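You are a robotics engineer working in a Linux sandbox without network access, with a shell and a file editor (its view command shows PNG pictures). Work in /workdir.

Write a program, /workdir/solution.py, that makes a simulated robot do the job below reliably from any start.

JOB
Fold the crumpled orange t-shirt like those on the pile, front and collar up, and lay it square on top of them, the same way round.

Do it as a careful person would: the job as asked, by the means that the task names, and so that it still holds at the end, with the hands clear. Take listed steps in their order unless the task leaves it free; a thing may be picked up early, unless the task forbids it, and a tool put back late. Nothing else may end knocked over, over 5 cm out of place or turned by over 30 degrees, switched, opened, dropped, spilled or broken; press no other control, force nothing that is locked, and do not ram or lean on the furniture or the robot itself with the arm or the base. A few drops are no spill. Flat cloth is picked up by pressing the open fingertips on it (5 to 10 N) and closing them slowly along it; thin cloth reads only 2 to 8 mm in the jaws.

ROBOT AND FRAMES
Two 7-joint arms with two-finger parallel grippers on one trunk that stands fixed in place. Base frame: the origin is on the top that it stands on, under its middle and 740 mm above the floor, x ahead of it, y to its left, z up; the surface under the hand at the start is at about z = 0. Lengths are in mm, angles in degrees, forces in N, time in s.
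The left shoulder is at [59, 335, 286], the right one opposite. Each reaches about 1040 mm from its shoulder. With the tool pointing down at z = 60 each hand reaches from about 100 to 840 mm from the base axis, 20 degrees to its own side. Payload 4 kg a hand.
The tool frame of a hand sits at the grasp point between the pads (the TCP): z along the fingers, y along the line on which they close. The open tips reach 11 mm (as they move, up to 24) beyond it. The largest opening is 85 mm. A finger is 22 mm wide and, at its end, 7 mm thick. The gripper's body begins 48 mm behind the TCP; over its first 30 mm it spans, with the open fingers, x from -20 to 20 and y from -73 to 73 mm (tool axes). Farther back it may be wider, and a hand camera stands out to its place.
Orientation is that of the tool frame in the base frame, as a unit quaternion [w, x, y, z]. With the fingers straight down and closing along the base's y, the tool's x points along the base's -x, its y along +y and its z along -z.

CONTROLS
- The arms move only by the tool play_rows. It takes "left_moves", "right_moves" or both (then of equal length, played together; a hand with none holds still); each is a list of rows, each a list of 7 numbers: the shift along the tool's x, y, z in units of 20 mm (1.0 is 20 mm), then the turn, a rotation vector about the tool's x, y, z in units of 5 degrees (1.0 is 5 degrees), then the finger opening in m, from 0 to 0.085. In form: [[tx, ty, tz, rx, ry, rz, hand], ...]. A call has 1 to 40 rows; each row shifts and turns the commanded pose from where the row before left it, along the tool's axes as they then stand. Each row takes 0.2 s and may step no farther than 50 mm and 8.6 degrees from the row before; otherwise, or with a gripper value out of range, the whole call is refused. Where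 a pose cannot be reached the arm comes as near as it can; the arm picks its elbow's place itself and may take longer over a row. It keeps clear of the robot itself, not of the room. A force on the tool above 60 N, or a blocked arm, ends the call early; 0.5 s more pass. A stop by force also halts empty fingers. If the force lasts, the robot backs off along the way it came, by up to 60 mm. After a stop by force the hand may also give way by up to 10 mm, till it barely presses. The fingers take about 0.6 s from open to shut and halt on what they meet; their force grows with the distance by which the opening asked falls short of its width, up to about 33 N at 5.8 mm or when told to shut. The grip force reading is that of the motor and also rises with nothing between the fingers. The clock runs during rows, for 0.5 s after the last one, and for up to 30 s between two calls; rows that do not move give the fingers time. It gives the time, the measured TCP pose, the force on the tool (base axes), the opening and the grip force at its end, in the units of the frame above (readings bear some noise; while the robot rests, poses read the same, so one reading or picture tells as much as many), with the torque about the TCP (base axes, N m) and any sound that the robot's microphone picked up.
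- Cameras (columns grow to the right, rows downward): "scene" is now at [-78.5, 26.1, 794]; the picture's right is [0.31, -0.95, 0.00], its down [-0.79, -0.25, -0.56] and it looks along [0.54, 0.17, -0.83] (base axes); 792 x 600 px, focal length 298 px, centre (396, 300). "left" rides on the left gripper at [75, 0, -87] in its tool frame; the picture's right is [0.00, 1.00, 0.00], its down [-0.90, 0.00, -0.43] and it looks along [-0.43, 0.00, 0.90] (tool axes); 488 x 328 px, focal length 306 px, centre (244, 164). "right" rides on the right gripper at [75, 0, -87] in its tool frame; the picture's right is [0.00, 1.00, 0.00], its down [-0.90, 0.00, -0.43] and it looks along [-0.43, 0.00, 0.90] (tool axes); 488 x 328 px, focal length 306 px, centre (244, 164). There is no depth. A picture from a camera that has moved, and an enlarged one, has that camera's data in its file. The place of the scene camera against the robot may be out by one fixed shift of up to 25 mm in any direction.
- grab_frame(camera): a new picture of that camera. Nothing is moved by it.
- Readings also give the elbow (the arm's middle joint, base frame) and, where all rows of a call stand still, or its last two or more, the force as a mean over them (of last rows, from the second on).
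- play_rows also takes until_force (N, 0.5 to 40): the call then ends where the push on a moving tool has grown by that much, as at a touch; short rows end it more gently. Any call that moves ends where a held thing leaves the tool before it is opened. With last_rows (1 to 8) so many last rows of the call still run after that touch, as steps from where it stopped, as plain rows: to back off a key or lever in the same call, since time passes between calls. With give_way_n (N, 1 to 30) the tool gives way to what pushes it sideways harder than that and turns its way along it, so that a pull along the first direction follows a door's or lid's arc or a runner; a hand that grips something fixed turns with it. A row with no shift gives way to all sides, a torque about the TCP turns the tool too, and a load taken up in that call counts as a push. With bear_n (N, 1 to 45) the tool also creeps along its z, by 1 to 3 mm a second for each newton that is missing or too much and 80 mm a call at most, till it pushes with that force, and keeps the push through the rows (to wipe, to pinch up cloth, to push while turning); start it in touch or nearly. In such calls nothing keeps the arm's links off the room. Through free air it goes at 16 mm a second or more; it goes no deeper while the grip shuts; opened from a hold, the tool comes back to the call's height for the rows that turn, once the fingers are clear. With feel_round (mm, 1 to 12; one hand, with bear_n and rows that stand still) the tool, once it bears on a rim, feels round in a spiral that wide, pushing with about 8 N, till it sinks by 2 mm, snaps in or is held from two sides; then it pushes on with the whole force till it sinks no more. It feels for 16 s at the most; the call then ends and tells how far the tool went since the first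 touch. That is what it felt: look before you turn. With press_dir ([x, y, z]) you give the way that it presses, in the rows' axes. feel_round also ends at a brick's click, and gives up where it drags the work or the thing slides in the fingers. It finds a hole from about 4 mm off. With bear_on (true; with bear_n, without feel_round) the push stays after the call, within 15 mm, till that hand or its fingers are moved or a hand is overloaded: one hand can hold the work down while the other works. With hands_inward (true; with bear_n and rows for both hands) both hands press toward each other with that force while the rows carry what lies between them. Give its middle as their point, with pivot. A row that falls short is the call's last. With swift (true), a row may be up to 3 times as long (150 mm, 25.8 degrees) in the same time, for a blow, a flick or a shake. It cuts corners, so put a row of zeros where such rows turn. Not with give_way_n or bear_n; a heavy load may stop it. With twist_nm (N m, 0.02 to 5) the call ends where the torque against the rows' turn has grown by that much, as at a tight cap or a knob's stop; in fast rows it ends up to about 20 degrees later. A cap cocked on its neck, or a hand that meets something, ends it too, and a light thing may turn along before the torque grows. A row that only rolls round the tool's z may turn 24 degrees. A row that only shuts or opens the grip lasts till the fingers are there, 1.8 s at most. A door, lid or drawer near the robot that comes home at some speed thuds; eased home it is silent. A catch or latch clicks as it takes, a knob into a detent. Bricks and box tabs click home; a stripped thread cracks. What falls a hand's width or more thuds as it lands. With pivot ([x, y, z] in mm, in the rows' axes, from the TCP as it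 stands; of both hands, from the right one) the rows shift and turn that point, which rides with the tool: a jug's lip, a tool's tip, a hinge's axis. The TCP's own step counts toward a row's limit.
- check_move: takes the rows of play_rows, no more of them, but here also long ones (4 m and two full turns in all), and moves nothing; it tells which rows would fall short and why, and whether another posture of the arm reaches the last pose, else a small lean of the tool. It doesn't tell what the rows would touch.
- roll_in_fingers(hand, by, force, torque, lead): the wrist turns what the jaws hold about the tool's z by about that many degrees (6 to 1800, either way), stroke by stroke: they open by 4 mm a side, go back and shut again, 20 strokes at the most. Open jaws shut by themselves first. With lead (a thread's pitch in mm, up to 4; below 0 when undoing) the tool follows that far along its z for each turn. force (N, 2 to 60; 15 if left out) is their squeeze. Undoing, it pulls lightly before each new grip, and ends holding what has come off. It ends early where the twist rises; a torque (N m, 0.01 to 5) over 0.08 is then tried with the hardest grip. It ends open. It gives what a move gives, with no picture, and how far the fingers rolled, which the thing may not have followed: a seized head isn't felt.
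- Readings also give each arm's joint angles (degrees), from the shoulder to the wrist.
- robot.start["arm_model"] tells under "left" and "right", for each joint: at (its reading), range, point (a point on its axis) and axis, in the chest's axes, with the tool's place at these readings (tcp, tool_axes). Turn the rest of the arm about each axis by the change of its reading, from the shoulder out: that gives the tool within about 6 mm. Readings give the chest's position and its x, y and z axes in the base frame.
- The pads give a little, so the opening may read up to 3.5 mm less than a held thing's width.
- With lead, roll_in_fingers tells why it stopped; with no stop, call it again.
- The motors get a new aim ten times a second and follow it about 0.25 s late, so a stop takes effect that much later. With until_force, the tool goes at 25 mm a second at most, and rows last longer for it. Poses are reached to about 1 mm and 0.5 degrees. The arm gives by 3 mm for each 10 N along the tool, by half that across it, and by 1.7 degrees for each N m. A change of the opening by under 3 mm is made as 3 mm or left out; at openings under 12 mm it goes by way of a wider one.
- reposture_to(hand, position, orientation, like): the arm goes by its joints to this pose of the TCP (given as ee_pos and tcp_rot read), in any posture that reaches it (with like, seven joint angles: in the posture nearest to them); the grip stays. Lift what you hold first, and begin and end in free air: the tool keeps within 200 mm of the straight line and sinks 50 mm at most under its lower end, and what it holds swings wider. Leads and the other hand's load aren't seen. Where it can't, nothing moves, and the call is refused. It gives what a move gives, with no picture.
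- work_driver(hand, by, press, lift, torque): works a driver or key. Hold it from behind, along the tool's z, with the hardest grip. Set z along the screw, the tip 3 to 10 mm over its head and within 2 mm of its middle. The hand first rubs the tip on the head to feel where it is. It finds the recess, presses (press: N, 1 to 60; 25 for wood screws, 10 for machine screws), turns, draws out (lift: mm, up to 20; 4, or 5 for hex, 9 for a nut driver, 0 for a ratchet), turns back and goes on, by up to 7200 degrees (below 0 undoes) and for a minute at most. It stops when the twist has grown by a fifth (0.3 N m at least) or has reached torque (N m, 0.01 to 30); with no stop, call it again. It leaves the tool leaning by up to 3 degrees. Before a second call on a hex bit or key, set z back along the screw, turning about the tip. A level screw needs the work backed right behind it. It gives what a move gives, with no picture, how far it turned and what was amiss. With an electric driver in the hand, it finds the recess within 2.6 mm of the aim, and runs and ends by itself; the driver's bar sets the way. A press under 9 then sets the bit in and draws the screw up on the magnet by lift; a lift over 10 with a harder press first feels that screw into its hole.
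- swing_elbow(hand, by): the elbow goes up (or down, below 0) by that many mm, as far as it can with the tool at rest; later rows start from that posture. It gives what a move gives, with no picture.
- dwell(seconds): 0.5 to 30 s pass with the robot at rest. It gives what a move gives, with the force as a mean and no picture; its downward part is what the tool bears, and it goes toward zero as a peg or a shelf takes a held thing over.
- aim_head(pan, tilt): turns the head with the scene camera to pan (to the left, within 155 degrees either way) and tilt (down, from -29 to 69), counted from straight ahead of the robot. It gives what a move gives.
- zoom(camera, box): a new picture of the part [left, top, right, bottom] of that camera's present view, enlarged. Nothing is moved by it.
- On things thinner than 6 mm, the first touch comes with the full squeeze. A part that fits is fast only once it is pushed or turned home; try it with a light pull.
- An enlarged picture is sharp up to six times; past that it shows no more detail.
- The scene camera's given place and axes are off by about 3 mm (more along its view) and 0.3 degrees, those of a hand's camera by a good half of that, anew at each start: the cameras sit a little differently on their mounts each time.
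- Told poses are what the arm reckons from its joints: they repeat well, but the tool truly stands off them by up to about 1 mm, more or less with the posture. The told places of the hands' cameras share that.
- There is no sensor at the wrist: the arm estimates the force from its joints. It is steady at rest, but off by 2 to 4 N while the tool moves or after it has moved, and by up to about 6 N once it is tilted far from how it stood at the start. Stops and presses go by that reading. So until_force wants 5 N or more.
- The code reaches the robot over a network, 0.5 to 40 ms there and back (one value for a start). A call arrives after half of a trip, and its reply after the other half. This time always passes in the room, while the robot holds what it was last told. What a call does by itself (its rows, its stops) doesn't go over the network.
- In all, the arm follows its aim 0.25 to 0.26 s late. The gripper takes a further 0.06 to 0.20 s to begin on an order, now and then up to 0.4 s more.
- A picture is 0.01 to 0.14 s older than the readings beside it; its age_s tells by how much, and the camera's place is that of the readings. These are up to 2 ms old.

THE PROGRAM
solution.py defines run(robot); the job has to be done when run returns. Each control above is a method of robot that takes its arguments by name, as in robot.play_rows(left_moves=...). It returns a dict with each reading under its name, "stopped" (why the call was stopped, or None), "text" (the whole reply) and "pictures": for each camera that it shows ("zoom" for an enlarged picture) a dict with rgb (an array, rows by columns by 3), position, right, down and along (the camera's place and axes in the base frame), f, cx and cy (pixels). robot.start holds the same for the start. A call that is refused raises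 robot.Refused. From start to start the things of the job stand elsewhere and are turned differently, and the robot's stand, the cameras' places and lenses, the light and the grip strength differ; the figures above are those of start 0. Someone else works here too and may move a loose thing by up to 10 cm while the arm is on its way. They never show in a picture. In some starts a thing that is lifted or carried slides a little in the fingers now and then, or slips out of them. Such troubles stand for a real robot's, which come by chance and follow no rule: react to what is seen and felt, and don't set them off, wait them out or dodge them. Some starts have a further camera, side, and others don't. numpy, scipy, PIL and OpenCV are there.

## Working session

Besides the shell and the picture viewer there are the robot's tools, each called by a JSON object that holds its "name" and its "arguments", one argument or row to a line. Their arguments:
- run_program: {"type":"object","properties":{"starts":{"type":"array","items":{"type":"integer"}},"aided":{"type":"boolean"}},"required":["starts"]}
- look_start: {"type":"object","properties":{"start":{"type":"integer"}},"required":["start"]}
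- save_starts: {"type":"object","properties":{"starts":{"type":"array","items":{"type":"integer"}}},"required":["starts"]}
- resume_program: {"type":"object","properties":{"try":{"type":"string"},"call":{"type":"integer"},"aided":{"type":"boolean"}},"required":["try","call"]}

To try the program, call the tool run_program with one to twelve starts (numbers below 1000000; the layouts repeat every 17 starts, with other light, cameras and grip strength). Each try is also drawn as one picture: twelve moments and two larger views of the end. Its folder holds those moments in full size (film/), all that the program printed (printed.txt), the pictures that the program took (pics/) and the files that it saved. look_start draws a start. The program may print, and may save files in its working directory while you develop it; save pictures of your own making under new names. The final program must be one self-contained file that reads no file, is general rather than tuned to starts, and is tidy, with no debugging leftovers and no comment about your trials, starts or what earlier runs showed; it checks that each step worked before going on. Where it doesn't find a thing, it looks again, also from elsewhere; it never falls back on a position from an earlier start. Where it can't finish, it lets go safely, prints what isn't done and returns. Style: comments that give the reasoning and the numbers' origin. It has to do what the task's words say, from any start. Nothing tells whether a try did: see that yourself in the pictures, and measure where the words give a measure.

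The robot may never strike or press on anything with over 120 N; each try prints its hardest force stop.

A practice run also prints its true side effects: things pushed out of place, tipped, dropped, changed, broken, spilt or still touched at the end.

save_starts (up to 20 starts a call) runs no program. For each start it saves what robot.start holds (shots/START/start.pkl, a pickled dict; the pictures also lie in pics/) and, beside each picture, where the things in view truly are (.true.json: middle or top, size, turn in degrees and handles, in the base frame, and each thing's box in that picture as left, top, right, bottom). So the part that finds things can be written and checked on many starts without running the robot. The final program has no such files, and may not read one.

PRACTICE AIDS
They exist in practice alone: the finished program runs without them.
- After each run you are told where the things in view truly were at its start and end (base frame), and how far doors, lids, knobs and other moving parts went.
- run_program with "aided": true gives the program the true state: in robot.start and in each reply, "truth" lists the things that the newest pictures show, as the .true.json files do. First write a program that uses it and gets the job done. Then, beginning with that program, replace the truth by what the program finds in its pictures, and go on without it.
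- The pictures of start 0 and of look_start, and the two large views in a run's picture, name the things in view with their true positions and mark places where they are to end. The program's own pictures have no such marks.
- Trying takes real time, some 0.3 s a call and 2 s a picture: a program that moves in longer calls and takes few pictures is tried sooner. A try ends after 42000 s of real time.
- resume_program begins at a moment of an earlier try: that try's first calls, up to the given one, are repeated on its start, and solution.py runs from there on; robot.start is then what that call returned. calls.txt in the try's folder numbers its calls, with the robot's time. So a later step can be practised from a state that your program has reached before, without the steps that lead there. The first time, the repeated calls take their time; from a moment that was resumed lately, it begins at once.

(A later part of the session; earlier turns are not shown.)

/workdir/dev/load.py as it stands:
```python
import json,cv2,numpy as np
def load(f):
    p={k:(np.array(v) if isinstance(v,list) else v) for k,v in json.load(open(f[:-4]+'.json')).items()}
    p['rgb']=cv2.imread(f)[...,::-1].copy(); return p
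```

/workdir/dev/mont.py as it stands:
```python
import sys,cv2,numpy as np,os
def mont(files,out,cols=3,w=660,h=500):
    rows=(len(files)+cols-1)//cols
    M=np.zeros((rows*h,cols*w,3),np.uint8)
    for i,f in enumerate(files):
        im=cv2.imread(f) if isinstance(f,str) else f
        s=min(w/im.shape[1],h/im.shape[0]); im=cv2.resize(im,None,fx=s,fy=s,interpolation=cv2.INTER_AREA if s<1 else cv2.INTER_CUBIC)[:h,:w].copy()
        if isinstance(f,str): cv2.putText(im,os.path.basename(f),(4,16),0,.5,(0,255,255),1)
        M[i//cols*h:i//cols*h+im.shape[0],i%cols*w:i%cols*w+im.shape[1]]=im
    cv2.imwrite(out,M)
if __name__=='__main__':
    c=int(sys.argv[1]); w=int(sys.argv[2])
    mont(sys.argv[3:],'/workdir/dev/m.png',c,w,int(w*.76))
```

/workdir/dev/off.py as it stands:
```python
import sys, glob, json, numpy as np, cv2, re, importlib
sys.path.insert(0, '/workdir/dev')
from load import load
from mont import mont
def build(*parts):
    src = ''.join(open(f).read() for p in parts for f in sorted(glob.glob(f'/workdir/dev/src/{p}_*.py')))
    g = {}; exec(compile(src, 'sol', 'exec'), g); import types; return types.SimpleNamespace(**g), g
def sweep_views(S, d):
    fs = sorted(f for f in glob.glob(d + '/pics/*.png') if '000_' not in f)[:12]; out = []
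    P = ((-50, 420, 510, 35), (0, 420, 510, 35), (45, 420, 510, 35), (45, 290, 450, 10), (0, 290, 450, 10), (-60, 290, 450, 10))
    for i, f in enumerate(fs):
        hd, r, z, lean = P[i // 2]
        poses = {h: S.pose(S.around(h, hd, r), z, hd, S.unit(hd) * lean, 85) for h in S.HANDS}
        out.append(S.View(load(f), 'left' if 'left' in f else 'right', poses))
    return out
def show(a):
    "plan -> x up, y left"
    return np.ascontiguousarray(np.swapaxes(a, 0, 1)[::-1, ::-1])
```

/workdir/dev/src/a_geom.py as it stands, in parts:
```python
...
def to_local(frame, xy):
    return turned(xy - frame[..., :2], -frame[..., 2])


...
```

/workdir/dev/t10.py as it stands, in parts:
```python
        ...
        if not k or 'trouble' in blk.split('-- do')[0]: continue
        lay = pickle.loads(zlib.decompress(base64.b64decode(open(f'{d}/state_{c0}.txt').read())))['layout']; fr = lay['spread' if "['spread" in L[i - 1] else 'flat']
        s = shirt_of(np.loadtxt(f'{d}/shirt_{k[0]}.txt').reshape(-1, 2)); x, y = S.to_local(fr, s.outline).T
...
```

```bash
cd /workdir/dev; cat src/i_job.py; cat dbg.py; cat build.sh
```

```text
# --------------------------------------------------------------------- job
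BULGE = 15         # the folded shirt is widest at this height, half its thickness
STEPS = 60         # a shirt takes about ten steps; the rest leaves room to start over several times


class Job:
    """Looks at the shirt, does the step that its state calls for, and looks again."""

    def __init__(self, robot):
        self.hands, self.chance = Hands(robot), np.random.default_rng(0)
        self.room = self.pile = self.layout = None
        self.expected = None            # points that the shirt should now cover
        self.done = ['drop']            # the strokes since it was last a heap
        self.frame = None               # the frame in which the last one ended
        self.misses = 0                 # steps in a row that went wrong
        self.displaced = np.zeros(2)    # how far the hands have slid the pile from its place

    def survey(self):
        views = self.hands.sweep()
        self.room = self.hands.room = Room(views)
        self.hands.arms.walls = self.room.walls
        shirt, outline = Shirt(views, self.room, 20), self.room.pile_outline()
        if not shirt.found or outline is None:
            raise Trouble('the shirt or the pile was not found')
        self.expected = shirt.outline[::20]
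        top = self.hands.height_at(rectangle(outline, 0)[0][:2])
        if top < 10:
            raise Trouble('the pile is not where it was seen')
        self.pile = self.find_pile(outline, top)
        self.layout = Layout(self.room, self.pile)

    def find_pile(self, outline, top):
        """Measure the pile near an outline; look wider if it is not all there."""
        for scale in (1.3, 2.2, 3):
            middle = outline.mean(0)
            view = self.hands.view(self.hands.look_at(at(middle + scale * (border(outline, 60) - middle), top))[0])
            pile = self.room.measure_pile(view, outline, top)
            if pile:
                self.room.note([view])
                return pile
        raise Trouble('the pile was not found')

    def do(self, name, shirt, options, shape, limit=2 * LIMIT, **how):
        """Do the easiest of some strokes, each given with the frame in which it leaves that shape; False if none will do."""
        found = self.hands.easiest([stroke for stroke, _ in options], limit)
        if not found:
            return False
        stroke, frame = found[1], options[found[0]][1]
        self.expected = shirt.outline[::20]
        self.hands.pinch(shirt, stroke, name == 'heap')
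        # Should the cloth slip from here on, it lies anyhow between the two places.
        self.expected = np.r_[self.expected, to_world(frame, shape)]
        self.done = ['drop'] if name == 'heap' else self.done + ['drop']
        self.hands.lead(stroke, **how)
        self.done[-1], self.frame, self.expected = name, frame, to_world(frame, shape)
        return True

    # Unfolding.  Whatever point a shirt hangs from, its lowest point is a sleeve or a hem corner.  Hung from that,
    # the lowest is the one diagonally opposite.  Held by these two, it shows a third; held by two neighbours,
    # it falls open.

    def drag(self, name, shirt, grips):
        options = [(joined({h: [g]}, put(frame, drag(h))), frame) for g in grips for h, frame in self.layout.drags.items()]
        return self.do(name, shirt, options, DRAGGED, step=42, hang=1)

    def drag_heap(self, shirt):
        spots = grid(*[range(-250, 251, 25)] * 2) + shirt.outline.mean(0)
        spots = self.chance.permutation(spots[look_up(shirt.depth, spots) > min(30, shirt.depth.max() / 3)])[:12]
        heights = 12 + self.pile.top * look_up(filled(self.pile.outline()), spots)
        return self.drag('heap', shirt, [pose(spot, z, a + 90, 2 * unit(a), 60) for spot, z in zip(spots, heights) for a in (0, 90)])

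    def drag_tip(self, shirt):
        if self.done[-1] != 'heap':
            return False
        tip = shirt.farthest(self.frame[:2])
        return self.drag('tip', shirt, [grip(tip, shirt.inward(tip) + turn) for turn in (0, -25, 25)])

    def spread(self, shirt):
        if self.done[-1] == 'tip':
            trailing = shirt.farthest(self.frame[:2])
            tips, span = (trailing, shirt.farthest(trailing)), 380      # slack, so that the free tips hang out
        elif self.done[-1] in ('spread', 'hem', 'turn') and self.done.count('spread') < 6:
            tips, span = shirt.neighbours(self.frame), 470              # from cuff to cuff
        else:
            return False
        frame = self.layout.spread
        lay = put(frame, spread(self.layout.spread_side, span))
        options = [(joined({h: [grip(tip, shirt.inward(tip) + turn)] for h, tip, turn in zip(hands, tips, turns)}, lay), frame)
                   for hands in (HANDS, HANDS[::-1]) for turns in grid(*[(0, -25, 25)] * 2)]
        return self.do('spread', shirt, options, SPREAD, step=32, hang=1, span=span)

    # Laying it flat and face down.  Which face a lay by the hem leaves up depends on which corner the left hand
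    # takes.  If the arms would have to cross for that, the shirt is first turned by spreading it from one side.

    def hem_stroke(self, frame, side, *edges):
        return joined(put(frame, take_hem(side, *edges)), put(self.layout.flat, lay_by_hem(-self.layout.side)))

    def lay_by_hem(self, shirt, frame, half, side, limit):
        edges = [-shirt.edge(frame, 1, -1, s * (half - 10)) for _, s in pair(side)]
        return self.do('hem', shirt, [(self.hem_stroke(frame, side, half, edges), self.layout.flat)], FLAT, limit,
                       step=30, hang=1, span=2 * HEM - 24)

    def turn(self, shirt, frame, sides, corner):
        """Spread it from one of these sides, so that the left hand can then take the hem's corner on side `corner`."""
        options, place, side = [], self.layout.spread, self.layout.spread_side
        for held, (sleeve_hand, s) in ((held, sleeve) for held in sides for sleeve in pair(side)):
            stroke = joined(put(frame, shirt.side_grips(frame, held, sleeve_hand)), put(place, spread(side, 335)))
            # The side that is held ends on side s of the shirt's new frame.
            then = self.hem_stroke(sideways(place, -s), corner * held * s)
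            options.append((rate(self.room, stroke)[0] + rate(self.room, then)[0], stroke))
        strain, stroke = min(options, key=lambda option: option[0])
        return strain < 2 * LIMIT and self.do('turn', shirt, [(stroke, place)], SPREAD, step=32, hang=1, span=335)

    def flatten(self, shirt):
        """If the hem lies open, bring the shirt nearer to lying flat and face down; once it does, begin to fold."""
        hem = shirt.hem()
        if not hem or len(self.done) > 18:
            return False
        frame, misfit = shirt.fit(BODY, hem[0])
        laid = self.done[-1] == 'hem'
        if laid and misfit > 30:                   # it was not held by its true corners
            return False
        corner = self.layout.side if shirt.shows_print else -self.layout.side
        # A sleeve that is tucked under would show on the front.  It falls out when the shirt hangs from the other one.
        out = [s for s in (1, -1) if max(s * to_local(frame, shirt.outline)[:, 0]) > HEM + 12]
        tucked = len(out) < 2 and self.done.count('turn') < 3
        if misfit < 14 and not shirt.shows_print and not tucked and self.layout.handy(frame):
            if self.fold_side(shirt, frame, 1, self.pile.body[0] / 2):
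                return True
        if not (laid and tucked) and self.lay_by_hem(shirt, *hem, corner, LIMIT if self.done[-1] == 'turn' else LIMIT / 2):
            return True
        if misfit < 30 and any(self.turn(shirt, frame, sides, corner) for sides in (out or (1, -1), (1, -1))):
            return True
        return any(self.lay_by_hem(shirt, *hem, side, limit) for limit in (LIMIT, 2 * LIMIT) for side in (corner, -corner))

    # Folding and stacking.

    def fold_side(self, shirt, frame, side, half_width):
        options = [(put(frame, fold_side(shirt.side_grips(frame, side, h), side, half_width, 8)), frame) for h in HANDS]
        return self.do('side', shirt, options, FLAT, step=25, opening=32, wipe=6)

    def halve(self, shirt, frame, size):
        """Fold the strip in half, after drawing it nearer if that makes the rest easier."""
        side, frame = -self.layout.side, moved(frame, 0, -size[1] / 2)
        distance = min(TOWS, key=lambda d: self.layout.finishing(frame, d))
        if distance and self.done[-2:] != ['tow'] * 2:
            stroke = put(frame, tow(side, size[0] / 2 - 20, distance))
            return self.do('tow', shirt, [(stroke, moved(frame, 0, -distance))], STRIP, step=25)
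        # The shoulders slope back to the side folds, so the fingers keep well inside of these.
        xs = {s: s * (shirt.edge(frame, 0, s, size[1] - THICK + SPARE) - 26) for s in (1, -1)}
        spots = {s: (x, shirt.edge(frame, 1, 1, x)) for s, x in xs.items()}
        return self.do('half', shirt, [(put(frame, fold_in_half(side, spots)), frame)], PACKET, step=32, wipe=THICK - SPARE - 4)

    def slide_pile(self, shift):
        before = self.pile
        self.hands.push(before, shift)
        self.pile = Pile(moved(before.frame, *shift), before.size, before.top)
        try:
            self.pile = self.find_pile(self.pile.outline(), before.top)
        finally:
            self.displaced += self.pile.frame[:2] - before.frame[:2]

    def stack(self, shirt, frame, size):
        side, half_span = self.layout.side, size[0] / 2 - 22
        self.pile = self.find_pile(self.pile.outline(), self.pile.top)
        shift = self.layout.pile_place(self.pile, side)[1]
        if shift.any():
            self.slide_pile(shift)
        stroke = joined(put(frame, take_packet(side, half_span, size[1])),
                        put(self.pile.frame, lay_packet(side, half_span, size[1], self.pile.top)))
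        return self.do('stack', shirt, [(stroke, self.pile.frame)], self.pile.local(60),
                       step=22, hang=3, span=2 * half_span + 4, opening=THICK - 6, wipe=0)

    def fold(self, shirt):
        """Do the next fold if the shirt lies as the last one should have left it."""
        if self.done[-1] not in ('side', 'tow', 'half'):
            return False
        width, long = self.pile.body
        frame, size, stray = shirt.squared(self.frame[2])
        if stray < 20 and abs(size[0] - width) < 24:
            if self.done[-1] == 'half':
                frame = moved(frame, 0, 0, 180)
                return shirt.faces_up(frame) and abs(size[1] - long) < 18 and self.stack(shirt, frame, size)
            return abs(size[1] - NECK[1]) < 24 and self.halve(shirt, frame, size)
        frame, misfit = shirt.fit(BODY[BODY[:, 0] < 60], self.frame)
        off = np.array([shirt.edge(frame, 0, 1, y) for y in range(30, 370, 30)]) - width / 2
        # The second fold makes up half of the first one's error: both the width and the collar's place count.
        return misfit < 16 and abs(off).max() < 18 and self.fold_side(shirt, frame, -1, width / 2 - np.median(off) / 2)

    def neat(self, shirt):
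        """Whether the shirt lies square on the pile, print up and the right way round."""
        pile = self.pile
        frame, size, stray = shirt.squared(pile.frame[2])
        corners = to_local(pile.frame, to_world(frame, box(size[0] / 2, -size[1] / 2, size[1] / 2)))
        beside = self.room.foreign(shirt.views[:1], pile.top)[0] & (shirt.depth > -60)
        return (shirt.faces_up(frame) and stray < 15 and not beside.any()
                and abs(size - pile.size + (0, 8)).max() < 22 and abs(corners - pile.local()).max() < 23)

    def step(self):
        """One look and one stroke; tells whether the shirt lies neatly on the pile."""
        if not self.layout:
            self.survey()
        stacked = self.done[-1] == 'stack'
        shirt = self.hands.find_shirt(self.expected, {'half': BULGE, 'stack': self.pile.top + BULGE}.get(self.done[-1], 4))
        if stacked and self.neat(shirt):
            return True
        if self.layout.outdated():
            with suppress(Trouble):                # the shirt may hide part of it
                self.pile = self.find_pile(self.pile.outline(), self.pile.top)
            self.layout = Layout(self.room, self.pile)
        actions = self.fold, self.flatten, self.spread, self.drag_tip, self.drag_heap
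        if not any(action(shirt) for action in actions[-1 if self.misses > 2 else 0:]):
            raise Trouble('the shirt lies out of reach')
        return False

    def restore_pile(self, stacked):
        """Slide the pile back to its place.  With the shirt on top, that shows how far it went."""
        def middle():
            shirt = self.hands.find_shirt(to_world(self.pile.frame, self.pile.local(60)), self.pile.top + BULGE)
            return shirt.squared(self.pile.frame[2])[0]

        for _ in range(3):
            if length(self.displaced) < 25:
                return True
            back = turned(-self.displaced, -self.pile.frame[2])
            back *= abs(back) == abs(back).max()
            try:
                if not stacked:
                    self.slide_pile(back)
                    continue
                before = middle()
                self.hands.push(self.pile, back)
                self.pile.frame = moved(self.pile.frame, *back)
                went = middle() - before
                self.pile.frame = moved(self.pile.frame, *-back) + went
                self.displaced += went[:2]
            except Trouble as trouble:
                print('While sliding the pile back:', trouble)
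                self.hands.let_go()
        return length(self.displaced) < 25


def run(robot):
    job, stacked = Job(robot), False
    for _ in range(STEPS):
        try:
            stacked, job.misses = job.step(), 0
        except Trouble as trouble:
            print('Trying again:', trouble)
            job.misses += 1
            job.hands.let_go()
        if stacked or job.misses > 8:
            break
    if not job.restore_pile(stacked):
        print('Not done: the pile is not back in its place.')
    if not stacked:
        print('Not done: the shirt does not lie folded and square on the pile.')

# ---- dev only
import builtins, time, pickle, zlib, base64, inspect
_log = open('log.txt', 'w'); _t0 = time.time(); _c = [time.process_time(), 0]
def print(*a, **k): builtins.print(*a, file=_log, flush=True)
np.set_printoptions(precision=0, suppress=True, linewidth=200)
class Spy:
    def __init__(s, r): s.r = r; s.start = r.start; s.Refused = r.Refused; s.last = {}
    def __getattr__(s, n):
        def f(**k):
            cpu = time.process_time() - _c[0]
            try: r = getattr(s.r, n)(**k); _c[1] += 1
            except s.Refused as e: _c[1] += 1; print('REFUSED', n, k.get('hand'), str(e)[:300]); raise
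            if n in ('grab_frame', 'zoom'):
                T = r.get('truth', []) or []
                t = [t for t in T if t['name'] == 'small t-shirt']
                print(f"#{_c[1]} pic {k['camera']} cpu{cpu:.1f}", *([] if not t else ['own', np.array(t[0]['own_corners'], int).tolist(), 'neck', t[0]['neck'], 'open', t[0]['lies_open'], 'top', t[0]['top_z'], 'corners', np.array(t[0]['corners'], int).tolist()]))
                for t in T:
                    key = t['name'] + str(t['centre'][2] > 20)
                    if t['name'] != 'small t-shirt' and (key not in s.last or length(np.subtract(s.last[key], t['centre'])) > 2):
                        s.last[key] = t['centre']; print('   thing', {a: b for a, b in t.items() if a != 'box'})
            elif 't' in r:
                rows = len(k.get('left_moves') or k.get('right_moves') or [])
                who = [x.function for x in inspect.stack(0)[1:6] if x.function not in ('play', 'move', 'travel', '<lambda>')][0]
                print(f"#{_c[1]} [{time.time()-_t0:.0f}s t={r['t']} cpu{cpu:.1f}] {who}{rows} {(r['stopped'] or '')[:120]}", ' | '.join(
                    f"{[round(x) for x in r[h+'_ee_pos']]} F{[round(x) for x in r[h+'_contact_force']]} o{r[h+'_opening']} g{round(r[h+'_finger_force'])} q{[round(x) for x in r.get(h+'_joint angles',[])]}" for h in HANDS).replace(', ', ','))
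            _c[0] = time.process_time()
            return r
        return f
def _dump(job):
    R = job.room
    d = dict(job={k: v for k, v in vars(job).items() if k not in ('hands', 'room', 'pile', 'layout')}, pile=vars(job.pile), pose=job.hands.arms.pose,
             layout={k: v for k, v in vars(job.layout).items() if k not in ('room', 'pile')}, room={k: getattr(R, k) for k in ('corners', 'walls', 'things', 'blind')})
    open(f'state_{_c[1]}.txt', 'w').write(base64.b64encode(zlib.compress(pickle.dumps(d))).decode())
def _restore(job, text):
    d = pickle.loads(zlib.decompress(base64.b64decode(text))); vars(job).update(d['job'])
    R = job.room = job.hands.room = object.__new__(Room); vars(R).update(d['room']); R.top = filled(R.corners); R.to_edge = distance_to(~R.top) - distance_to(R.top)
    R.outlines = [cv2.convexHull(o.astype(np.float32))[:, 0].astype(float) for o in outlines(R.things, 2500)]
    R.to_things = distance_to(np.any([R.blind] + [filled(o) for o in R.outlines], 0)); job.hands.arms.walls = R.walls
    d['pile'].pop('body', 0); job.pile = Pile(**d['pile']); L = job.layout = object.__new__(Layout); vars(L).update(d['layout'], room=R, pile=job.pile)
_step = Job.step
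CAP = 680
class Capped(Exception): pass
def _logged_step(job):
    if job.hands.arms.reading['t'] - _T0[0] > CAP: raise Capped
    if not job.layout: job.survey()
    _dump(job); print(f'== step after call {_c[1]}', 'things', [(o.mean(0), round(area(o) / 100)) for o in job.room.outlines], job.done[-3:]); return _step(job)
Job.step = _logged_step
_survey = Job.survey; _T0 = [0]
def _logged_survey(job):
    if 'STATE' in globals(): _c[1] = STATE_CALL; _T0[0] = job.hands.arms.reading['t']; return _restore(job, STATE)
    _survey(job); print('pile', vars(job.pile))
Job.survey = _logged_survey
_layout = Layout.__init__
def _logged_layout(L, *a):
    _layout(L, *a); print('layout', {k: v for k, v in vars(L).items() if k not in ('room', 'pile')})
Layout.__init__ = _logged_layout
_do = Job.do
def _logged_do(self, name, shirt, options, shape, *a, **k):
    print(f"-- do ['{name}'] t={self.hands.arms.reading['t']} rating", round(min(rate(self.room, o)[0] for o, _ in options), 1))
    r = _do(self, name, shirt, options, shape, *a, **k)
    if not r: print('   (too hard)')
    return r
Job.do = _logged_do
def _tell(cls, name):
    f = getattr(cls, name)
    def g(self, *a, **k):
        r = f(self, *a, **k); print('  ', name, vars(r) if isinstance(r, Pile) else np.round(r, 1) if isinstance(r, float) else [np.round(x) for x in r] if isinstance(r, tuple) else r, *(['print'] if getattr(self, 'shows_print', 0) else [])); return r
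    g.__wrapped__ = f; setattr(cls, name, g)
for _n in ('hem', 'fit', 'squared', 'faces_up'): _tell(Shirt, _n)
_tell(Layout, 'handy'); _tell(Job, 'neat'); _tell(Job, 'find_pile'); _tell(Hands, 'height_at'); _tell(Job, 'restore_pile')
_aim = Hands.aim
def _logged_aim(self, hand, grip, shirt):
    g = _aim(self, hand, grip, shirt); print('   aim', hand, g, 'moved', round(dot(g[:2] - grip[:2], inward_of(grip)[0]))); return g
Hands.aim = _logged_aim
_find = Hands.find_shirt
def _logged_find(self, points, height):
    n = _c[1]; s = _find(self, points, height)
    open(f'shirt_{_c[1]}.txt', 'w').write(' '.join(f'{x:.0f}' for x in s.outline[::2].ravel()))
    if height > 10:
        fr = s.squared.__wrapped__(s, 0)[0]; print('   print area', len(s.print) * 4, 'at', to_local(fr, s.print).mean(0) if len(s.print) else '', 'views', len(s.views))
        for h in HANDS:
            v = self.view(h); sl = (at(s.outline, height) - v.eye) @ v.axes.T; uv = v.centre + v.focal * sl[:, :2] / sl[:, 2:]
            b = np.clip(np.r_[uv.min(0) - 25, uv.max(0) + 25], 0, (488, 328, 488, 328))
            if b[2] - b[0] > 40 and b[3] - b[1] > 40: self.robot.zoom(camera=h, box=[int(x) for x in b])
    return s
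Hands.find_shirt = _logged_find
_run = run
def run(robot):
    try: _run(Spy(robot))
    except Capped: print('capped')
    except Exception:
        import traceback; print(traceback.format_exc()); raise
#!/bin/bash
# build.sh [try call [patch.py]]
cd /workdir; cat dev/src/*_*.py > solution.py
[ -n "$3" ] && cat $3 >> solution.py
cat dev/dbg.py >> solution.py
[ -n "$2" ] && echo "STATE_CALL = $2; STATE = '$(cat runs/$1/state_$2.txt)'" >> solution.py
python3 -m py_compile solution.py && wc -l solution.py
```

```bash
cd /workdir; ls runs | tail -30; ls runs/025_start23 | head -50; ls runs/025_start23/pics runs/025_start23/film 2>/dev/null | head; cat dev/sum2.sh; cat dev/t8.py; cat dev/t8all.sh; cat dev/fake.py
```

```text
022_start29
022_start3
022_start5
022_start6
022_start9
023_start0
023_start1
023_start10
023_start13
023_start15
023_start16
023_start28
023_start3
023_start6
023_start7
023_start8
023_start9
024_start0
025_start12
025_start17
025_start18
025_start20
025_start23
025_start24
025_start31
025_start32
025_start4
025_start70
025_start77
025_start79
calls.txt
film.png
log.txt
printed.txt
shirt_104.txt
shirt_116.txt
shirt_128.txt
shirt_143.txt
shirt_162.txt
shirt_183.txt
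shirt_33.txt
shirt_45.txt
shirt_61.txt
shirt_73.txt
shirt_89.txt
solution.py
state_100.txt
state_113.txt
state_125.txt
state_138.txt
state_154.txt
state_159.txt
state_180.txt
state_31.txt
state_40.txt
state_55.txt
state_71.txt
state_85.txt
#!/bin/bash
# one line per try: the steps done
for d in /workdir/runs/$1_start*; do echo -n "${d##*/}: "; grep -E "^-- do|too hard|Trying|Not done|capped|neat|Traceback|While|while" $d/log.txt | sed -E "s/^-- do \['([a-z]*)'\] t=([0-9]*).* rating ([0-9.]*)/\1(\3)/; s/ *\(too hard\)/X/; s/Trying again: (.{0,40}).*/[\1]/; s/^ *//" | tr '\n' ' '; echo; done
"""whole program on a kinematic robot with scripted silhouettes"""
from off import *
from fake import Fake
import time, inspect, os
from why import why
S, g = build('[a-i]'); np.set_printoptions(precision=0, suppress=True, linewidth=250)
k = int(sys.argv[1]); faceup = len(sys.argv) > 2
fr = {0: (655, 484, 46), 14: (619, 448, 46), 2: (129, -555, -89), 9: (79, -505, -89)}[k]
V = sweep_views(S, f'keep/{k}'); R = S.Room(V)
W = dict(pile=np.array(fr, float), shirt=S.Shirt(V, R, 20).outline, pr=None, z=4)
PR = np.array([(-35, -90), (35, -90), (0, -10)], float)
def hook(pic):
    im = np.full((328, 488, 3), (150, 140, 125), 'u1')
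    rays = S.at(np.moveaxis(np.indices((328, 488))[::-1], 0, -1) - (243.5, 163.5), 306) @ np.array([pic['right'], pic['down'], pic['along']])
    def draw(poly, z, c):
        xy = pic['position'][:2] - rays[..., :2] * (pic['position'][2] - z) / np.minimum(rays[..., 2:], -1)
        im[S.look_up(S.filled(poly), xy)] = c
    if k in (2, 9): draw(max(R.outlines, key=S.area), 20, (110, 130, 145))
    draw(S.to_world(W['pile'], S.box(92, -110, 110)), 38, (50, 90, 50)); draw(S.to_world(W['pile'], PR), 42, (200, 200, 200))
    draw(W['shirt'], W['z'], (170, 110, 40))
    if W['pr'] is not None: draw(W['pr'], W['z'], (200, 200, 200))
    return im
robot = Fake(k, R.walls); robot.hook = hook
sweep = S.Hands.sweep
def sw(self): sweep(self); return V
S.Hands.sweep = sw
FULL = np.r_[S.HALF_OUTLINE, S.HALF_OUTLINE[-2:0:-1] * (-1, 1)]
do = S.Job.do; rate = g['rate']; plan = S.Arms.plan; worst = []
def pl(self, *a, **kw):
    r = plan(self, *a, **kw); worst.append(round(float(r[1]), 1))
    if r[1] > float(os.environ.get('WHY', 999)) and (len(worst) < 2 or abs(worst[-2] - worst[-1]) > 1): print('   WHY', inspect.stack()[2].function, worst[-1], why(S, {h: r[0].get(h, self.pose[h]) for h in S.HANDS}, self.walls))
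    return r
S.Arms.plan = pl
def notes():
    N = robot.notes; out = ''
    if N:
        for i, n in ((1, 'wall'), (2, 'arm'), (3, 'lim')): m = min(N, key=lambda x: x[i]); out += f' {n} {m[i]:.0f}({m[0]}{m[4] if i == 3 else ""})'
        out += f' err {max(n[5] for n in N):.0f} repost {robot.repost}'
    N.clear(); robot.repost = 0; return out
def pf(job, name, shirt, options, shape, *a, **kw):
    global faceup
    L = job.layout; t = robot.r['t']; c = time.process_time(); print('   look', worst, notes()); worst.clear()
    rs = [rate(job.room, o)[0] for o, _ in options]
    ok = do(job, name, shirt, options, shape, *a, **kw)
    print(name, ok, 'rating', round(min(rs), 1), 'plans', worst, 't', t, '->', robot.r['t'], 'cpu', round(time.process_time() - c, 1), notes()); worst.clear()
    if not ok: return ok
    W['pr'] = None
    if name in ('heap', 'tip'):
        n = 290 if name == 'heap' else 470
        W['shirt'] = S.to_world(job.frame, np.array([(0, -20), (70, 120), (80, n - 70), (-50, n), (-80, n - 150), (-50, 80)]))
    elif name == 'spread':
        W['shirt'] = S.to_world(L.spread, np.array([(-205, -15), (0, 50), (205, -15), (110, 220), (135, 250), (110, 330), (10, 290), (-170, 130)] if kw['span'] == 380 else [(-235, -10), (235, -10), (230, 60), (160, 70), (160, 325), (-160, 320), (-160, 70), (-230, 60)]))
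    elif name in ('hem', 'turn'):
        st = options[0][0]; new = L.flat
        if name == 'turn':
            hh = min(S.HANDS, key=lambda h: S.to_local(W['f'], st[h][0][:2])[1]); new = S.sideways(L.spread, np.sign(S.to_local(L.spread, st[hh][-1][:2])[0]))
        if 'f' in W and S.to_local(W['f'], st['left'][0][:2])[0] * S.to_local(new, st['left'][-1][:2])[0] < 0: faceup = not faceup
        W['shirt'] = S.to_world(new, FULL); W['f'] = new
        if faceup: W['pr'] = S.to_world(new, PR + (0, 330))
    elif name == 'side':
        loc = S.to_local(job.frame, S.border(W['shirt'], 5)); s = 1 if loc[:, 0].max() > 120 else -1; loc[:, 0] = s * np.minimum(s * loc[:, 0], 92); W['shirt'] = S.to_world(job.frame, loc)
    elif name == 'tow': W['shirt'] = W['shirt'] + (options[0][0]['left'][1] - options[0][0]['left'][0])[:2]
    elif name == 'half': W['shirt'] = S.to_world(job.frame, S.box(92, 0, 215)); W['pr'] = S.to_world(S.moved(job.frame, 0, 108, 180), PR); W['z'] = 8
    elif name == 'stack':
        W['shirt'] = S.to_world(W['pile'], S.box(94, -112, 112)); W['pr'] = S.to_world(W['pile'], PR); W['z'] = 50
    return ok
S.Job.do = pf
push = S.Hands.push
def pu(self, pile, shift):
    push(self, pile, shift); print('push', shift, worst, robot.r['t'], notes()); worst.clear(); d = S.turned(shift, W['pile'][2]); W['pile'][:2] += d
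    if W['z'] > 30: W['shirt'] = W['shirt'] + d; W['pr'] = W['pr'] + d
S.Hands.push = pu
lay = S.Layout.__init__
def ly(L, *a): lay(L, *a); print(vars(L.pile), {k: v for k, v in vars(L).items() if k not in ('room', 'pile')})
S.Layout.__init__ = ly
g['STEPS'] = int(os.environ.get('N', 14)); mp = S.Room.measure_pile; ims = []
def m2(self, view, near, top):
    r = mp(self, view, near, top)
    if r is None and os.environ.get('PIC'): ims.append((view.colour * (.4 + .6 * view.valid[..., None])).astype('u1')[..., ::-1]); print(view.eye, top); mont(ims, 'm.png', 3, 488, 328)
    return r
S.Room.measure_pile = m2
S.run(robot); print('end', robot.r['t'], time.process_time(), W['pile'], notes())
(for a in "0 u" "2 u" "9 u" "14"; do python3 t8.py $a > /tmp/t8_${a% *}.txt 2>&1 & done; wait); for k in 0 2 9 14; do echo "## $k"; sed 's/np.float64//g; s/array//g' /tmp/t8_$k.txt | cut -c1-260; done
"""kinematic stand-in for the robot, with the least-norm IK that the simulator uses"""
import numpy as np, pickle, inspect
from scipy.spatial.transform import Rotation as Rot
from kin import Arm
H = ('left', 'right')
def seg(a, b, n): return np.linspace(a, b, n)
class Fake:
    class Refused(Exception): pass
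    def __init__(s, k, walls=()):
        s.start = pickle.load(open(f'/workdir/shots/{k}/start.pkl', 'rb')); s.r = {a: b for a, b in s.start.items() if a not in ('pictures', 'arm_model')}; s.hook = None
        s.A = {h: Arm(s.start, h) for h in H}; s.q = {h: np.array(s.start[h + '_joint angles'], float) for h in H}; s.walls = walls; s.notes = []; s.repost = 0; s.P = {}
        for h in H: s.put(h, *s.get(h))
    def get(s, h):
        q = s.r[h + '_tcp_rot']; return np.array(s.r[h + '_ee_pos'], float), Rot.from_quat([*q[1:], q[0]])
    def put(s, h, p, R):
        s.q[h], e, a, P = s.A[h].ik(p, R.as_matrix(), s.q[h], it=4, pull=0)
        if e > 3: s.q[h], e, a, P = s.A[h].ik(p, R.as_matrix(), s.q[h], it=20, pull=0)
        z = R.as_matrix()[:, 2]; w = p - 310 * z
        s.P[h] = np.r_[seg(P[1], P[3], 6)[2:], seg(P[3], w, 5)[1:], seg(w, p - 95 * z, 4)[1:]]
        q = R.as_quat(); s.r = dict(s.r); s.r[h + '_ee_pos'] = p.tolist(); s.r[h + '_tcp_rot'] = [q[3], *q[:3]]
        s.r[h + '_joint angles'] = s.q[h].tolist(); s.r[h + '_elbow'] = P[3].tolist(); return e
    def play_rows(s, **k):
        n = len(k.get('left_moves') or k['right_moves']); assert n <= 40; wall = arm = lim = 999; err = 0
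        for i in range(n):
            for h in H:
                if h + '_moves' not in k: continue
                r = np.array(k[h + '_moves'][i]); p, R = s.get(h)
                if np.linalg.norm(r[:3]) * 20 > 50 or np.linalg.norm(r[3:6]) * 5 > 8.6: raise s.Refused(f'row too long {r}')
                err = max(err, s.put(h, p + R.apply(r[:3] * 20), R * Rot.from_rotvec(r[3:6] * 5, degrees=True))); s.r[h + '_opening'] = max(r[6] * 1000, 2.); s.r[h + '_finger_force'] = 33.
                L = s.A[h].lim; m = np.minimum(s.q[h] - L[:, 0], L[:, 1] - s.q[h])
                if m.min() < lim: lim, which = m.min(), f'{h[0]}{m.argmin() + 1}'
                for nrm, off in s.walls: wall = min(wall, off - (s.P[h][:, :2] @ nrm).max() - 48)
            arm = min(arm, np.linalg.norm(s.P['left'][:, None] - s.P['right'], axis=-1).min() - 92)
            if 'until_force' in k and n > 12 and len(k) == 2 and p[2] < 66: s.r['stopped'] = 'touch'; break
        else: s.r['stopped'] = None
        who = [x.function for x in inspect.stack(0)[1:8] if x.function not in ('play', 'move', 'travel', '<lambda>')][0]
        s.notes.append((who, wall, arm, lim, which, err)); s.r['t'] = round(s.r['t'] + n * .2 + .5, 1); return s.r
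    def reposture_to(s, hand, position, orientation, like):
        s.q[hand] = np.array(like); s.put(hand, np.array(position), Rot.from_quat([*orientation[1:], orientation[0]])); s.r['t'] += 3; s.repost += 1
        assert abs(s.q[hand] - like).max() < 6, (s.q[hand], like); return s.r
    def dwell(s, seconds): s.r = dict(s.r); s.r['t'] += seconds; return s.r
    def grab_frame(s, camera):
        p, R = s.get(camera); M = R.as_matrix()
        pic = dict(position=p + M @ [75, 0, -87], right=M[:, 1], down=M @ [-.9017, 0, -.4323], along=M @ [-.4323, 0, .9017], f=306., cx=244., cy=164., rgb=np.zeros((328, 488, 3), 'u1'))
        if s.hook: pic['rgb'] = s.hook(pic)
        return dict(s.r, pictures={camera: pic})
```

```bash
cd /workdir/dev; ./sum2.sh 025 2>&1 | head -80; cat sub.py; cat masks.py; cat t15.py
```

```text
025_start12: heap(0.4) tip(1.1) spread(0.4) [a hand holds no cloth] [the orange shirt is nowhere in view] [the arms cannot follow a move] [the arms cannot follow a move] [the arms cannot follow a move] [the arms cannot follow a move] [the arms cannot follow a move] [the arms cannot follow a move] [the arms cannot follow a move] Not done: the shirt does not lie folded and square on the pile. 
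025_start17: heap(0.4) tip(0.6) spread(0.4) spread(1.1) hem(107.1) X hem(107.1) X hem(1.8) hem(2.0) side(0.0) side(0.9) tow(1.4) half(4.2) stack(8.9) neat False heap(0.4) tip(0.4) spread(0.5) spread(0.6) hem(88.2) X hem(88.2) X hem(1.8) hem(2.5) side(0.0) side(1.1) capped 
025_start18: heap(0.4) tip(1.1) spread(0.4) spread(0.5) spread(0.5) hem(149.6) X hem(149.6) X hem(5.5) turn(0.6) hem(9.4) X hem(9.4) X hem(2.0) turn(0.7) hem(2.0) turn(0.6) hem(1.9) hem(2.0) hem(2.0) hem(2.0) hem(2.1) hem(2.1) hem(2.1) hem(2.1) spread(0.4) capped 
025_start20: heap(0.4) tip(0.6) spread(0.4) spread(1.1) hem(97.8) X hem(97.8) X hem(1.8) hem(3.3) side(0.0) side(0.9) tow(4.1) half(3.5) stack(84.5) X heap(0.4) hem(566.2) X hem(566.2) X hem(3.1) spread(1.1) hem(106.4) X hem(106.4) X hem(345.8) X hem(106.4) X hem(345.8) X spread(0.4) hem(112.2) X hem(112.2) X hem(1.8) side(0.0) side(1.0) tow(2.3) half(4.2) heap(0.4) tip(0.5) capped 
025_start23: heap(0.4) hem(597.1) X hem(597.1) X hem(2.0) spread(0.4) hem(92.6) X hem(92.6) X hem(1.8) hem(1.9) side(0.0) side(0.9) tow(2.2) half(6.4) [a move ended early: stopped in row 6 (le] stack(8.2) neat True 
025_start24: heap(0.4) tip(1.1) spread(0.5) spread(0.5) [a hand holds no cloth] heap(0.4) tip(0.5) spread(0.5) spread(1.2) hem(111.0) X hem(111.0) X hem(1.8) side(0.0) side(1.0) tow(1.4) half(3.2) stack(15.7) [no free way for the hands] stack(18.5) X heap(0.4) tip(0.5) spread(0.4) spread(0.4) spread(0.4) hem(167.8) X hem(167.8) X hem(184.5) X hem(167.8) X hem(184.5) X spread(0.4) spread(0.7) capped 
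025_start31: heap(0.5) tip(0.5) spread(0.6) spread(1.1) hem(111.4) X hem(111.4) X hem(2.5) hem(3.8) side(0.1) side(2.6) tow(3.4) half(5.1) [a move ended early: a hand fell short] stack(16.7) neat True 
025_start32: heap(0.4) tip(0.9) spread(0.4) spread(1.3) hem(114.6) X hem(114.6) X hem(1.9) spread(0.4) spread(0.8) spread(3.6) spread(0.4) hem(108.0) X hem(108.0) X hem(1.8) side(0.0) side(2.2) tow(2.8) half(3.1) heap(0.4) tip(0.4) spread(0.5) spread(0.4) hem(104.7) X hem(104.7) X hem(1.8) hem(2.1) capped 
025_start4: heap(0.4) tip(0.7) spread(0.4) spread(0.5) hem(1.8) spread(0.4) hem(7.8) X hem(7.8) spread(0.4) hem(30.2) X hem(30.2) X hem(1.8) spread(0.4) hem(5.4) X hem(5.4) spread(0.4) hem(5.5) X hem(5.5) heap(0.4) tip(0.5) spread(0.5) hem(230.0) X hem(230.0) X hem(114.4) X hem(230.0) X hem(114.4) X spread(1.8) hem(12.0) X hem(12.0) X hem(138.2) X hem(12.0) capped 
025_start70: heap(0.7) tip(0.1) spread(2.4) spread(6.5) hem(2.0) side(2.9) side(0.3) half(0.3) stack(5.2) neat False heap(0.1) tip(0.1) spread(2.5) spread(8.2) hem(2.0) hem(2.3) side(2.7) side(0.4) half(0.6) stack(3.2) neat True 
025_start77: heap(0.8) tip(19.9) X heap(0.1) tip(0.1) spread(5.0) spread(13.3) hem(2.9) spread(12.3) spread(13.2) hem(3.0) side(3.3) side(0.1) half(1.3) stack(5.9) neat False heap(0.4) tip(0.4) spread(5.0) spread(13.5) hem(3.0) hem(3.2) capped 
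025_start79: heap(0.8) tip(0.1) spread(2.5) spread(16.2) hem(2.0) side(3.1) side(0.3) half(0.4) stack(2.6) neat True 
def sub(f, *pairs):
    f = '/workdir/dev/' + f; s = open(f).read()
    for a, b in zip(pairs[::2], pairs[1::2]):
        assert s.count(a) == 1, (f, a, s.count(a)); s = s.replace(a, b)
    open(f, 'w').write(s)
def cut(f, a, b, new):
    f = '/workdir/dev/' + f; s = open(f).read(); assert s.count(a) == 1, (f, a, s.count(a))
    i = s.index(a); j = s.index(b, i + 1) if b else len(s); open(f, 'w').write(s[:i] + new + s[j:])
"""masks.py run 'k:step ...': the pictures of a step with the outline and the orange mask"""
from off import *
S, g = build('[a-i]'); ims = []
for w in sys.argv[2].split():
    k, i = w.split(':'); d = f'/workdir/runs/{sys.argv[1]}_start{k}'; log = open(d + '/log.txt').read()
    files = sorted(f for f in glob.glob(d + '/pics/*.png') if '/000_' not in f); pic = dict(zip(map(int, re.findall(r'(?m)^#(\d+) pic', log)), files))
    blk = log.split('== step after call ')[1:][int(i)]; c0 = int(blk.split()[0])
    s = min(n for n in (int(re.findall(r'shirt_(\d+)', f)[0]) for f in glob.glob(d + '/shirt_*.txt')) if n > c0); o = np.loadtxt(f'{d}/shirt_{s}.txt').reshape(-1, 2)
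    for n, h in re.findall(r'#(\d+) pic (left|right)', blk):
        if int(n) > s: break
        p = load(pic[int(n)]); im = cv2.resize(p['rgb'][..., ::-1], None, fx=2, fy=2, interpolation=cv2.INTER_CUBIC)
        sl = (S.at(o, 4) - p['position']) @ np.array([p['right'], p['down'], p['along']]).T; uv = 2 * (np.array([p['cx'], p['cy']]) + p['f'] * sl[:, :2] / sl[:, 2:])
        for q in uv: cv2.circle(im, tuple(int(x) for x in q), 1, (255, 0, 0), -1)
        cv2.putText(im, f"{w} #{n} {h} eye {np.round(p['position'])}", (4, 20), 0, .7, (0, 0, 255), 2); ims.append(im)
mont(ims, 'm.png', 2, 976, 656)
from off import *
S, g = build('[a-i]'); np.set_printoptions(precision=1, suppress=True, linewidth=250)
for k, fr in ((0, (655, 484, 46)), (14, (619, 448, 46))):
    R = S.Room(sweep_views(S, f'keep/{k}')); P = S.Pile(np.array(fr, float), np.array([188., 228]), 42); L = S.Layout(R, P); print(k, L.flat)
    for dx in (0, -15, 15):
      f = S.moved(L.flat, dx, 0)
      for d in range(0, 211, 30):
        half, size = P.body[0] / 2, P.body[1]; t = S.moved(f, 0, -d)
        carry = S.joined(S.put(S.moved(t, 0, size / 2 - S.OVERHANG, 180), S.take_packet(L.side, half - 22, size)), L.onto_pile(L.side, P.frame))
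        print(dx, d, 'half', round(S.rate(R, S.put(t, S.fold_in_half(-L.side, {s: (s * (half - 26), 420) for s in (1, -1)})))[0], 1), 'stack', round(S.rate(R, carry)[0], 1), 'all', L.finishing(f, d).round(1))
```

```bash
cd /workdir/dev; cat off.py; cat > sil.py <<'EOF'
"""sil.py run 'k k' : the silhouettes seen at each step, in the frame of the last stroke"""
from off import *
import zlib, base64, pickle
S, g = build('[a-i]'); ims = []
for k in sys.argv[2].split():
    d = f'/workdir/runs/{sys.argv[1]}_start{k}'; log = open(d + '/log.txt').read()
    ns = sorted(int(re.findall(r'shirt_(\d+)', f)[0]) for f in glob.glob(d + '/shirt_*.txt'))
    for i, blk in enumerate(log.split('== step after call ')[1:]):
        c0 = int(blk.split()[0]); later = [n for n in ns if n > c0]
        if not later: continue
        o = np.loadtxt(f'{d}/shirt_{later[0]}.txt').reshape(-1, 2); st = pickle.loads(zlib.decompress(base64.b64decode(open(f'{d}/state_{c0}.txt').read())))['job']
        f = st['frame'] if st['frame'] is not None else np.array([*(o.mean(0) - (0, 200)), 0])
        im = np.full((300, 300, 3), 255, 'u1'); px = lambda p: np.rint(S.to_local(f, p) * (.5, -.5) + (150, 270)).astype(np.int32)
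        cv2.fillPoly(im, [px(o)], (40, 150, 250))
        for h, a in re.findall(r'aim (left|right) \[([^\]]*)\]', blk): cv2.circle(im, tuple(px(np.array(a.split()[:2], float)).tolist()), 5, (255, 0, 0) if h == 'left' else (0, 0, 255), -1)
        fit = re.findall(r'fit \[.*?np.float64\(([\d.]*)\)', blk); does = re.findall(r"-- do \['(\w+)'\]", blk)
        cv2.putText(im, f"{k}:{i} {st['done'][-1]}>{does[-1] if does else ''} {fit[:1]} {'P' if ' print' in blk else ''}", (2, 14), 0, .5, (0, 0, 0), 1); ims.append(im)
mont(ims, 'm.png', 8, 240, 240)
EOF
python3 sil.py 025 "4 18"
```

```text
import sys, glob, json, numpy as np, cv2, re, importlib
sys.path.insert(0, '/workdir/dev')
from load import load
from mont import mont
def build(*parts):
    src = ''.join(open(f).read() for p in parts for f in sorted(glob.glob(f'/workdir/dev/src/{p}_*.py')))
    g = {}; exec(compile(src, 'sol', 'exec'), g); import types; return types.SimpleNamespace(**g), g
def sweep_views(S, d):
    fs = sorted(f for f in glob.glob(d + '/pics/*.png') if '000_' not in f)[:12]; out = []
    P = ((-50, 420, 510, 35), (0, 420, 510, 35), (45, 420, 510, 35), (45, 290, 450, 10), (0, 290, 450, 10), (-60, 290, 450, 10))
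    for i, f in enumerate(fs):
        hd, r, z, lean = P[i // 2]
        poses = {h: S.pose(S.around(h, hd, r), z, hd, S.unit(hd) * lean, 85) for h in S.HANDS}
        out.append(S.View(load(f), 'left' if 'left' in f else 'right', poses))
    return out
def show(a):
    "plan -> x up, y left"
    return np.ascontiguousarray(np.swapaxes(a, 0, 1)[::-1, ::-1])
```

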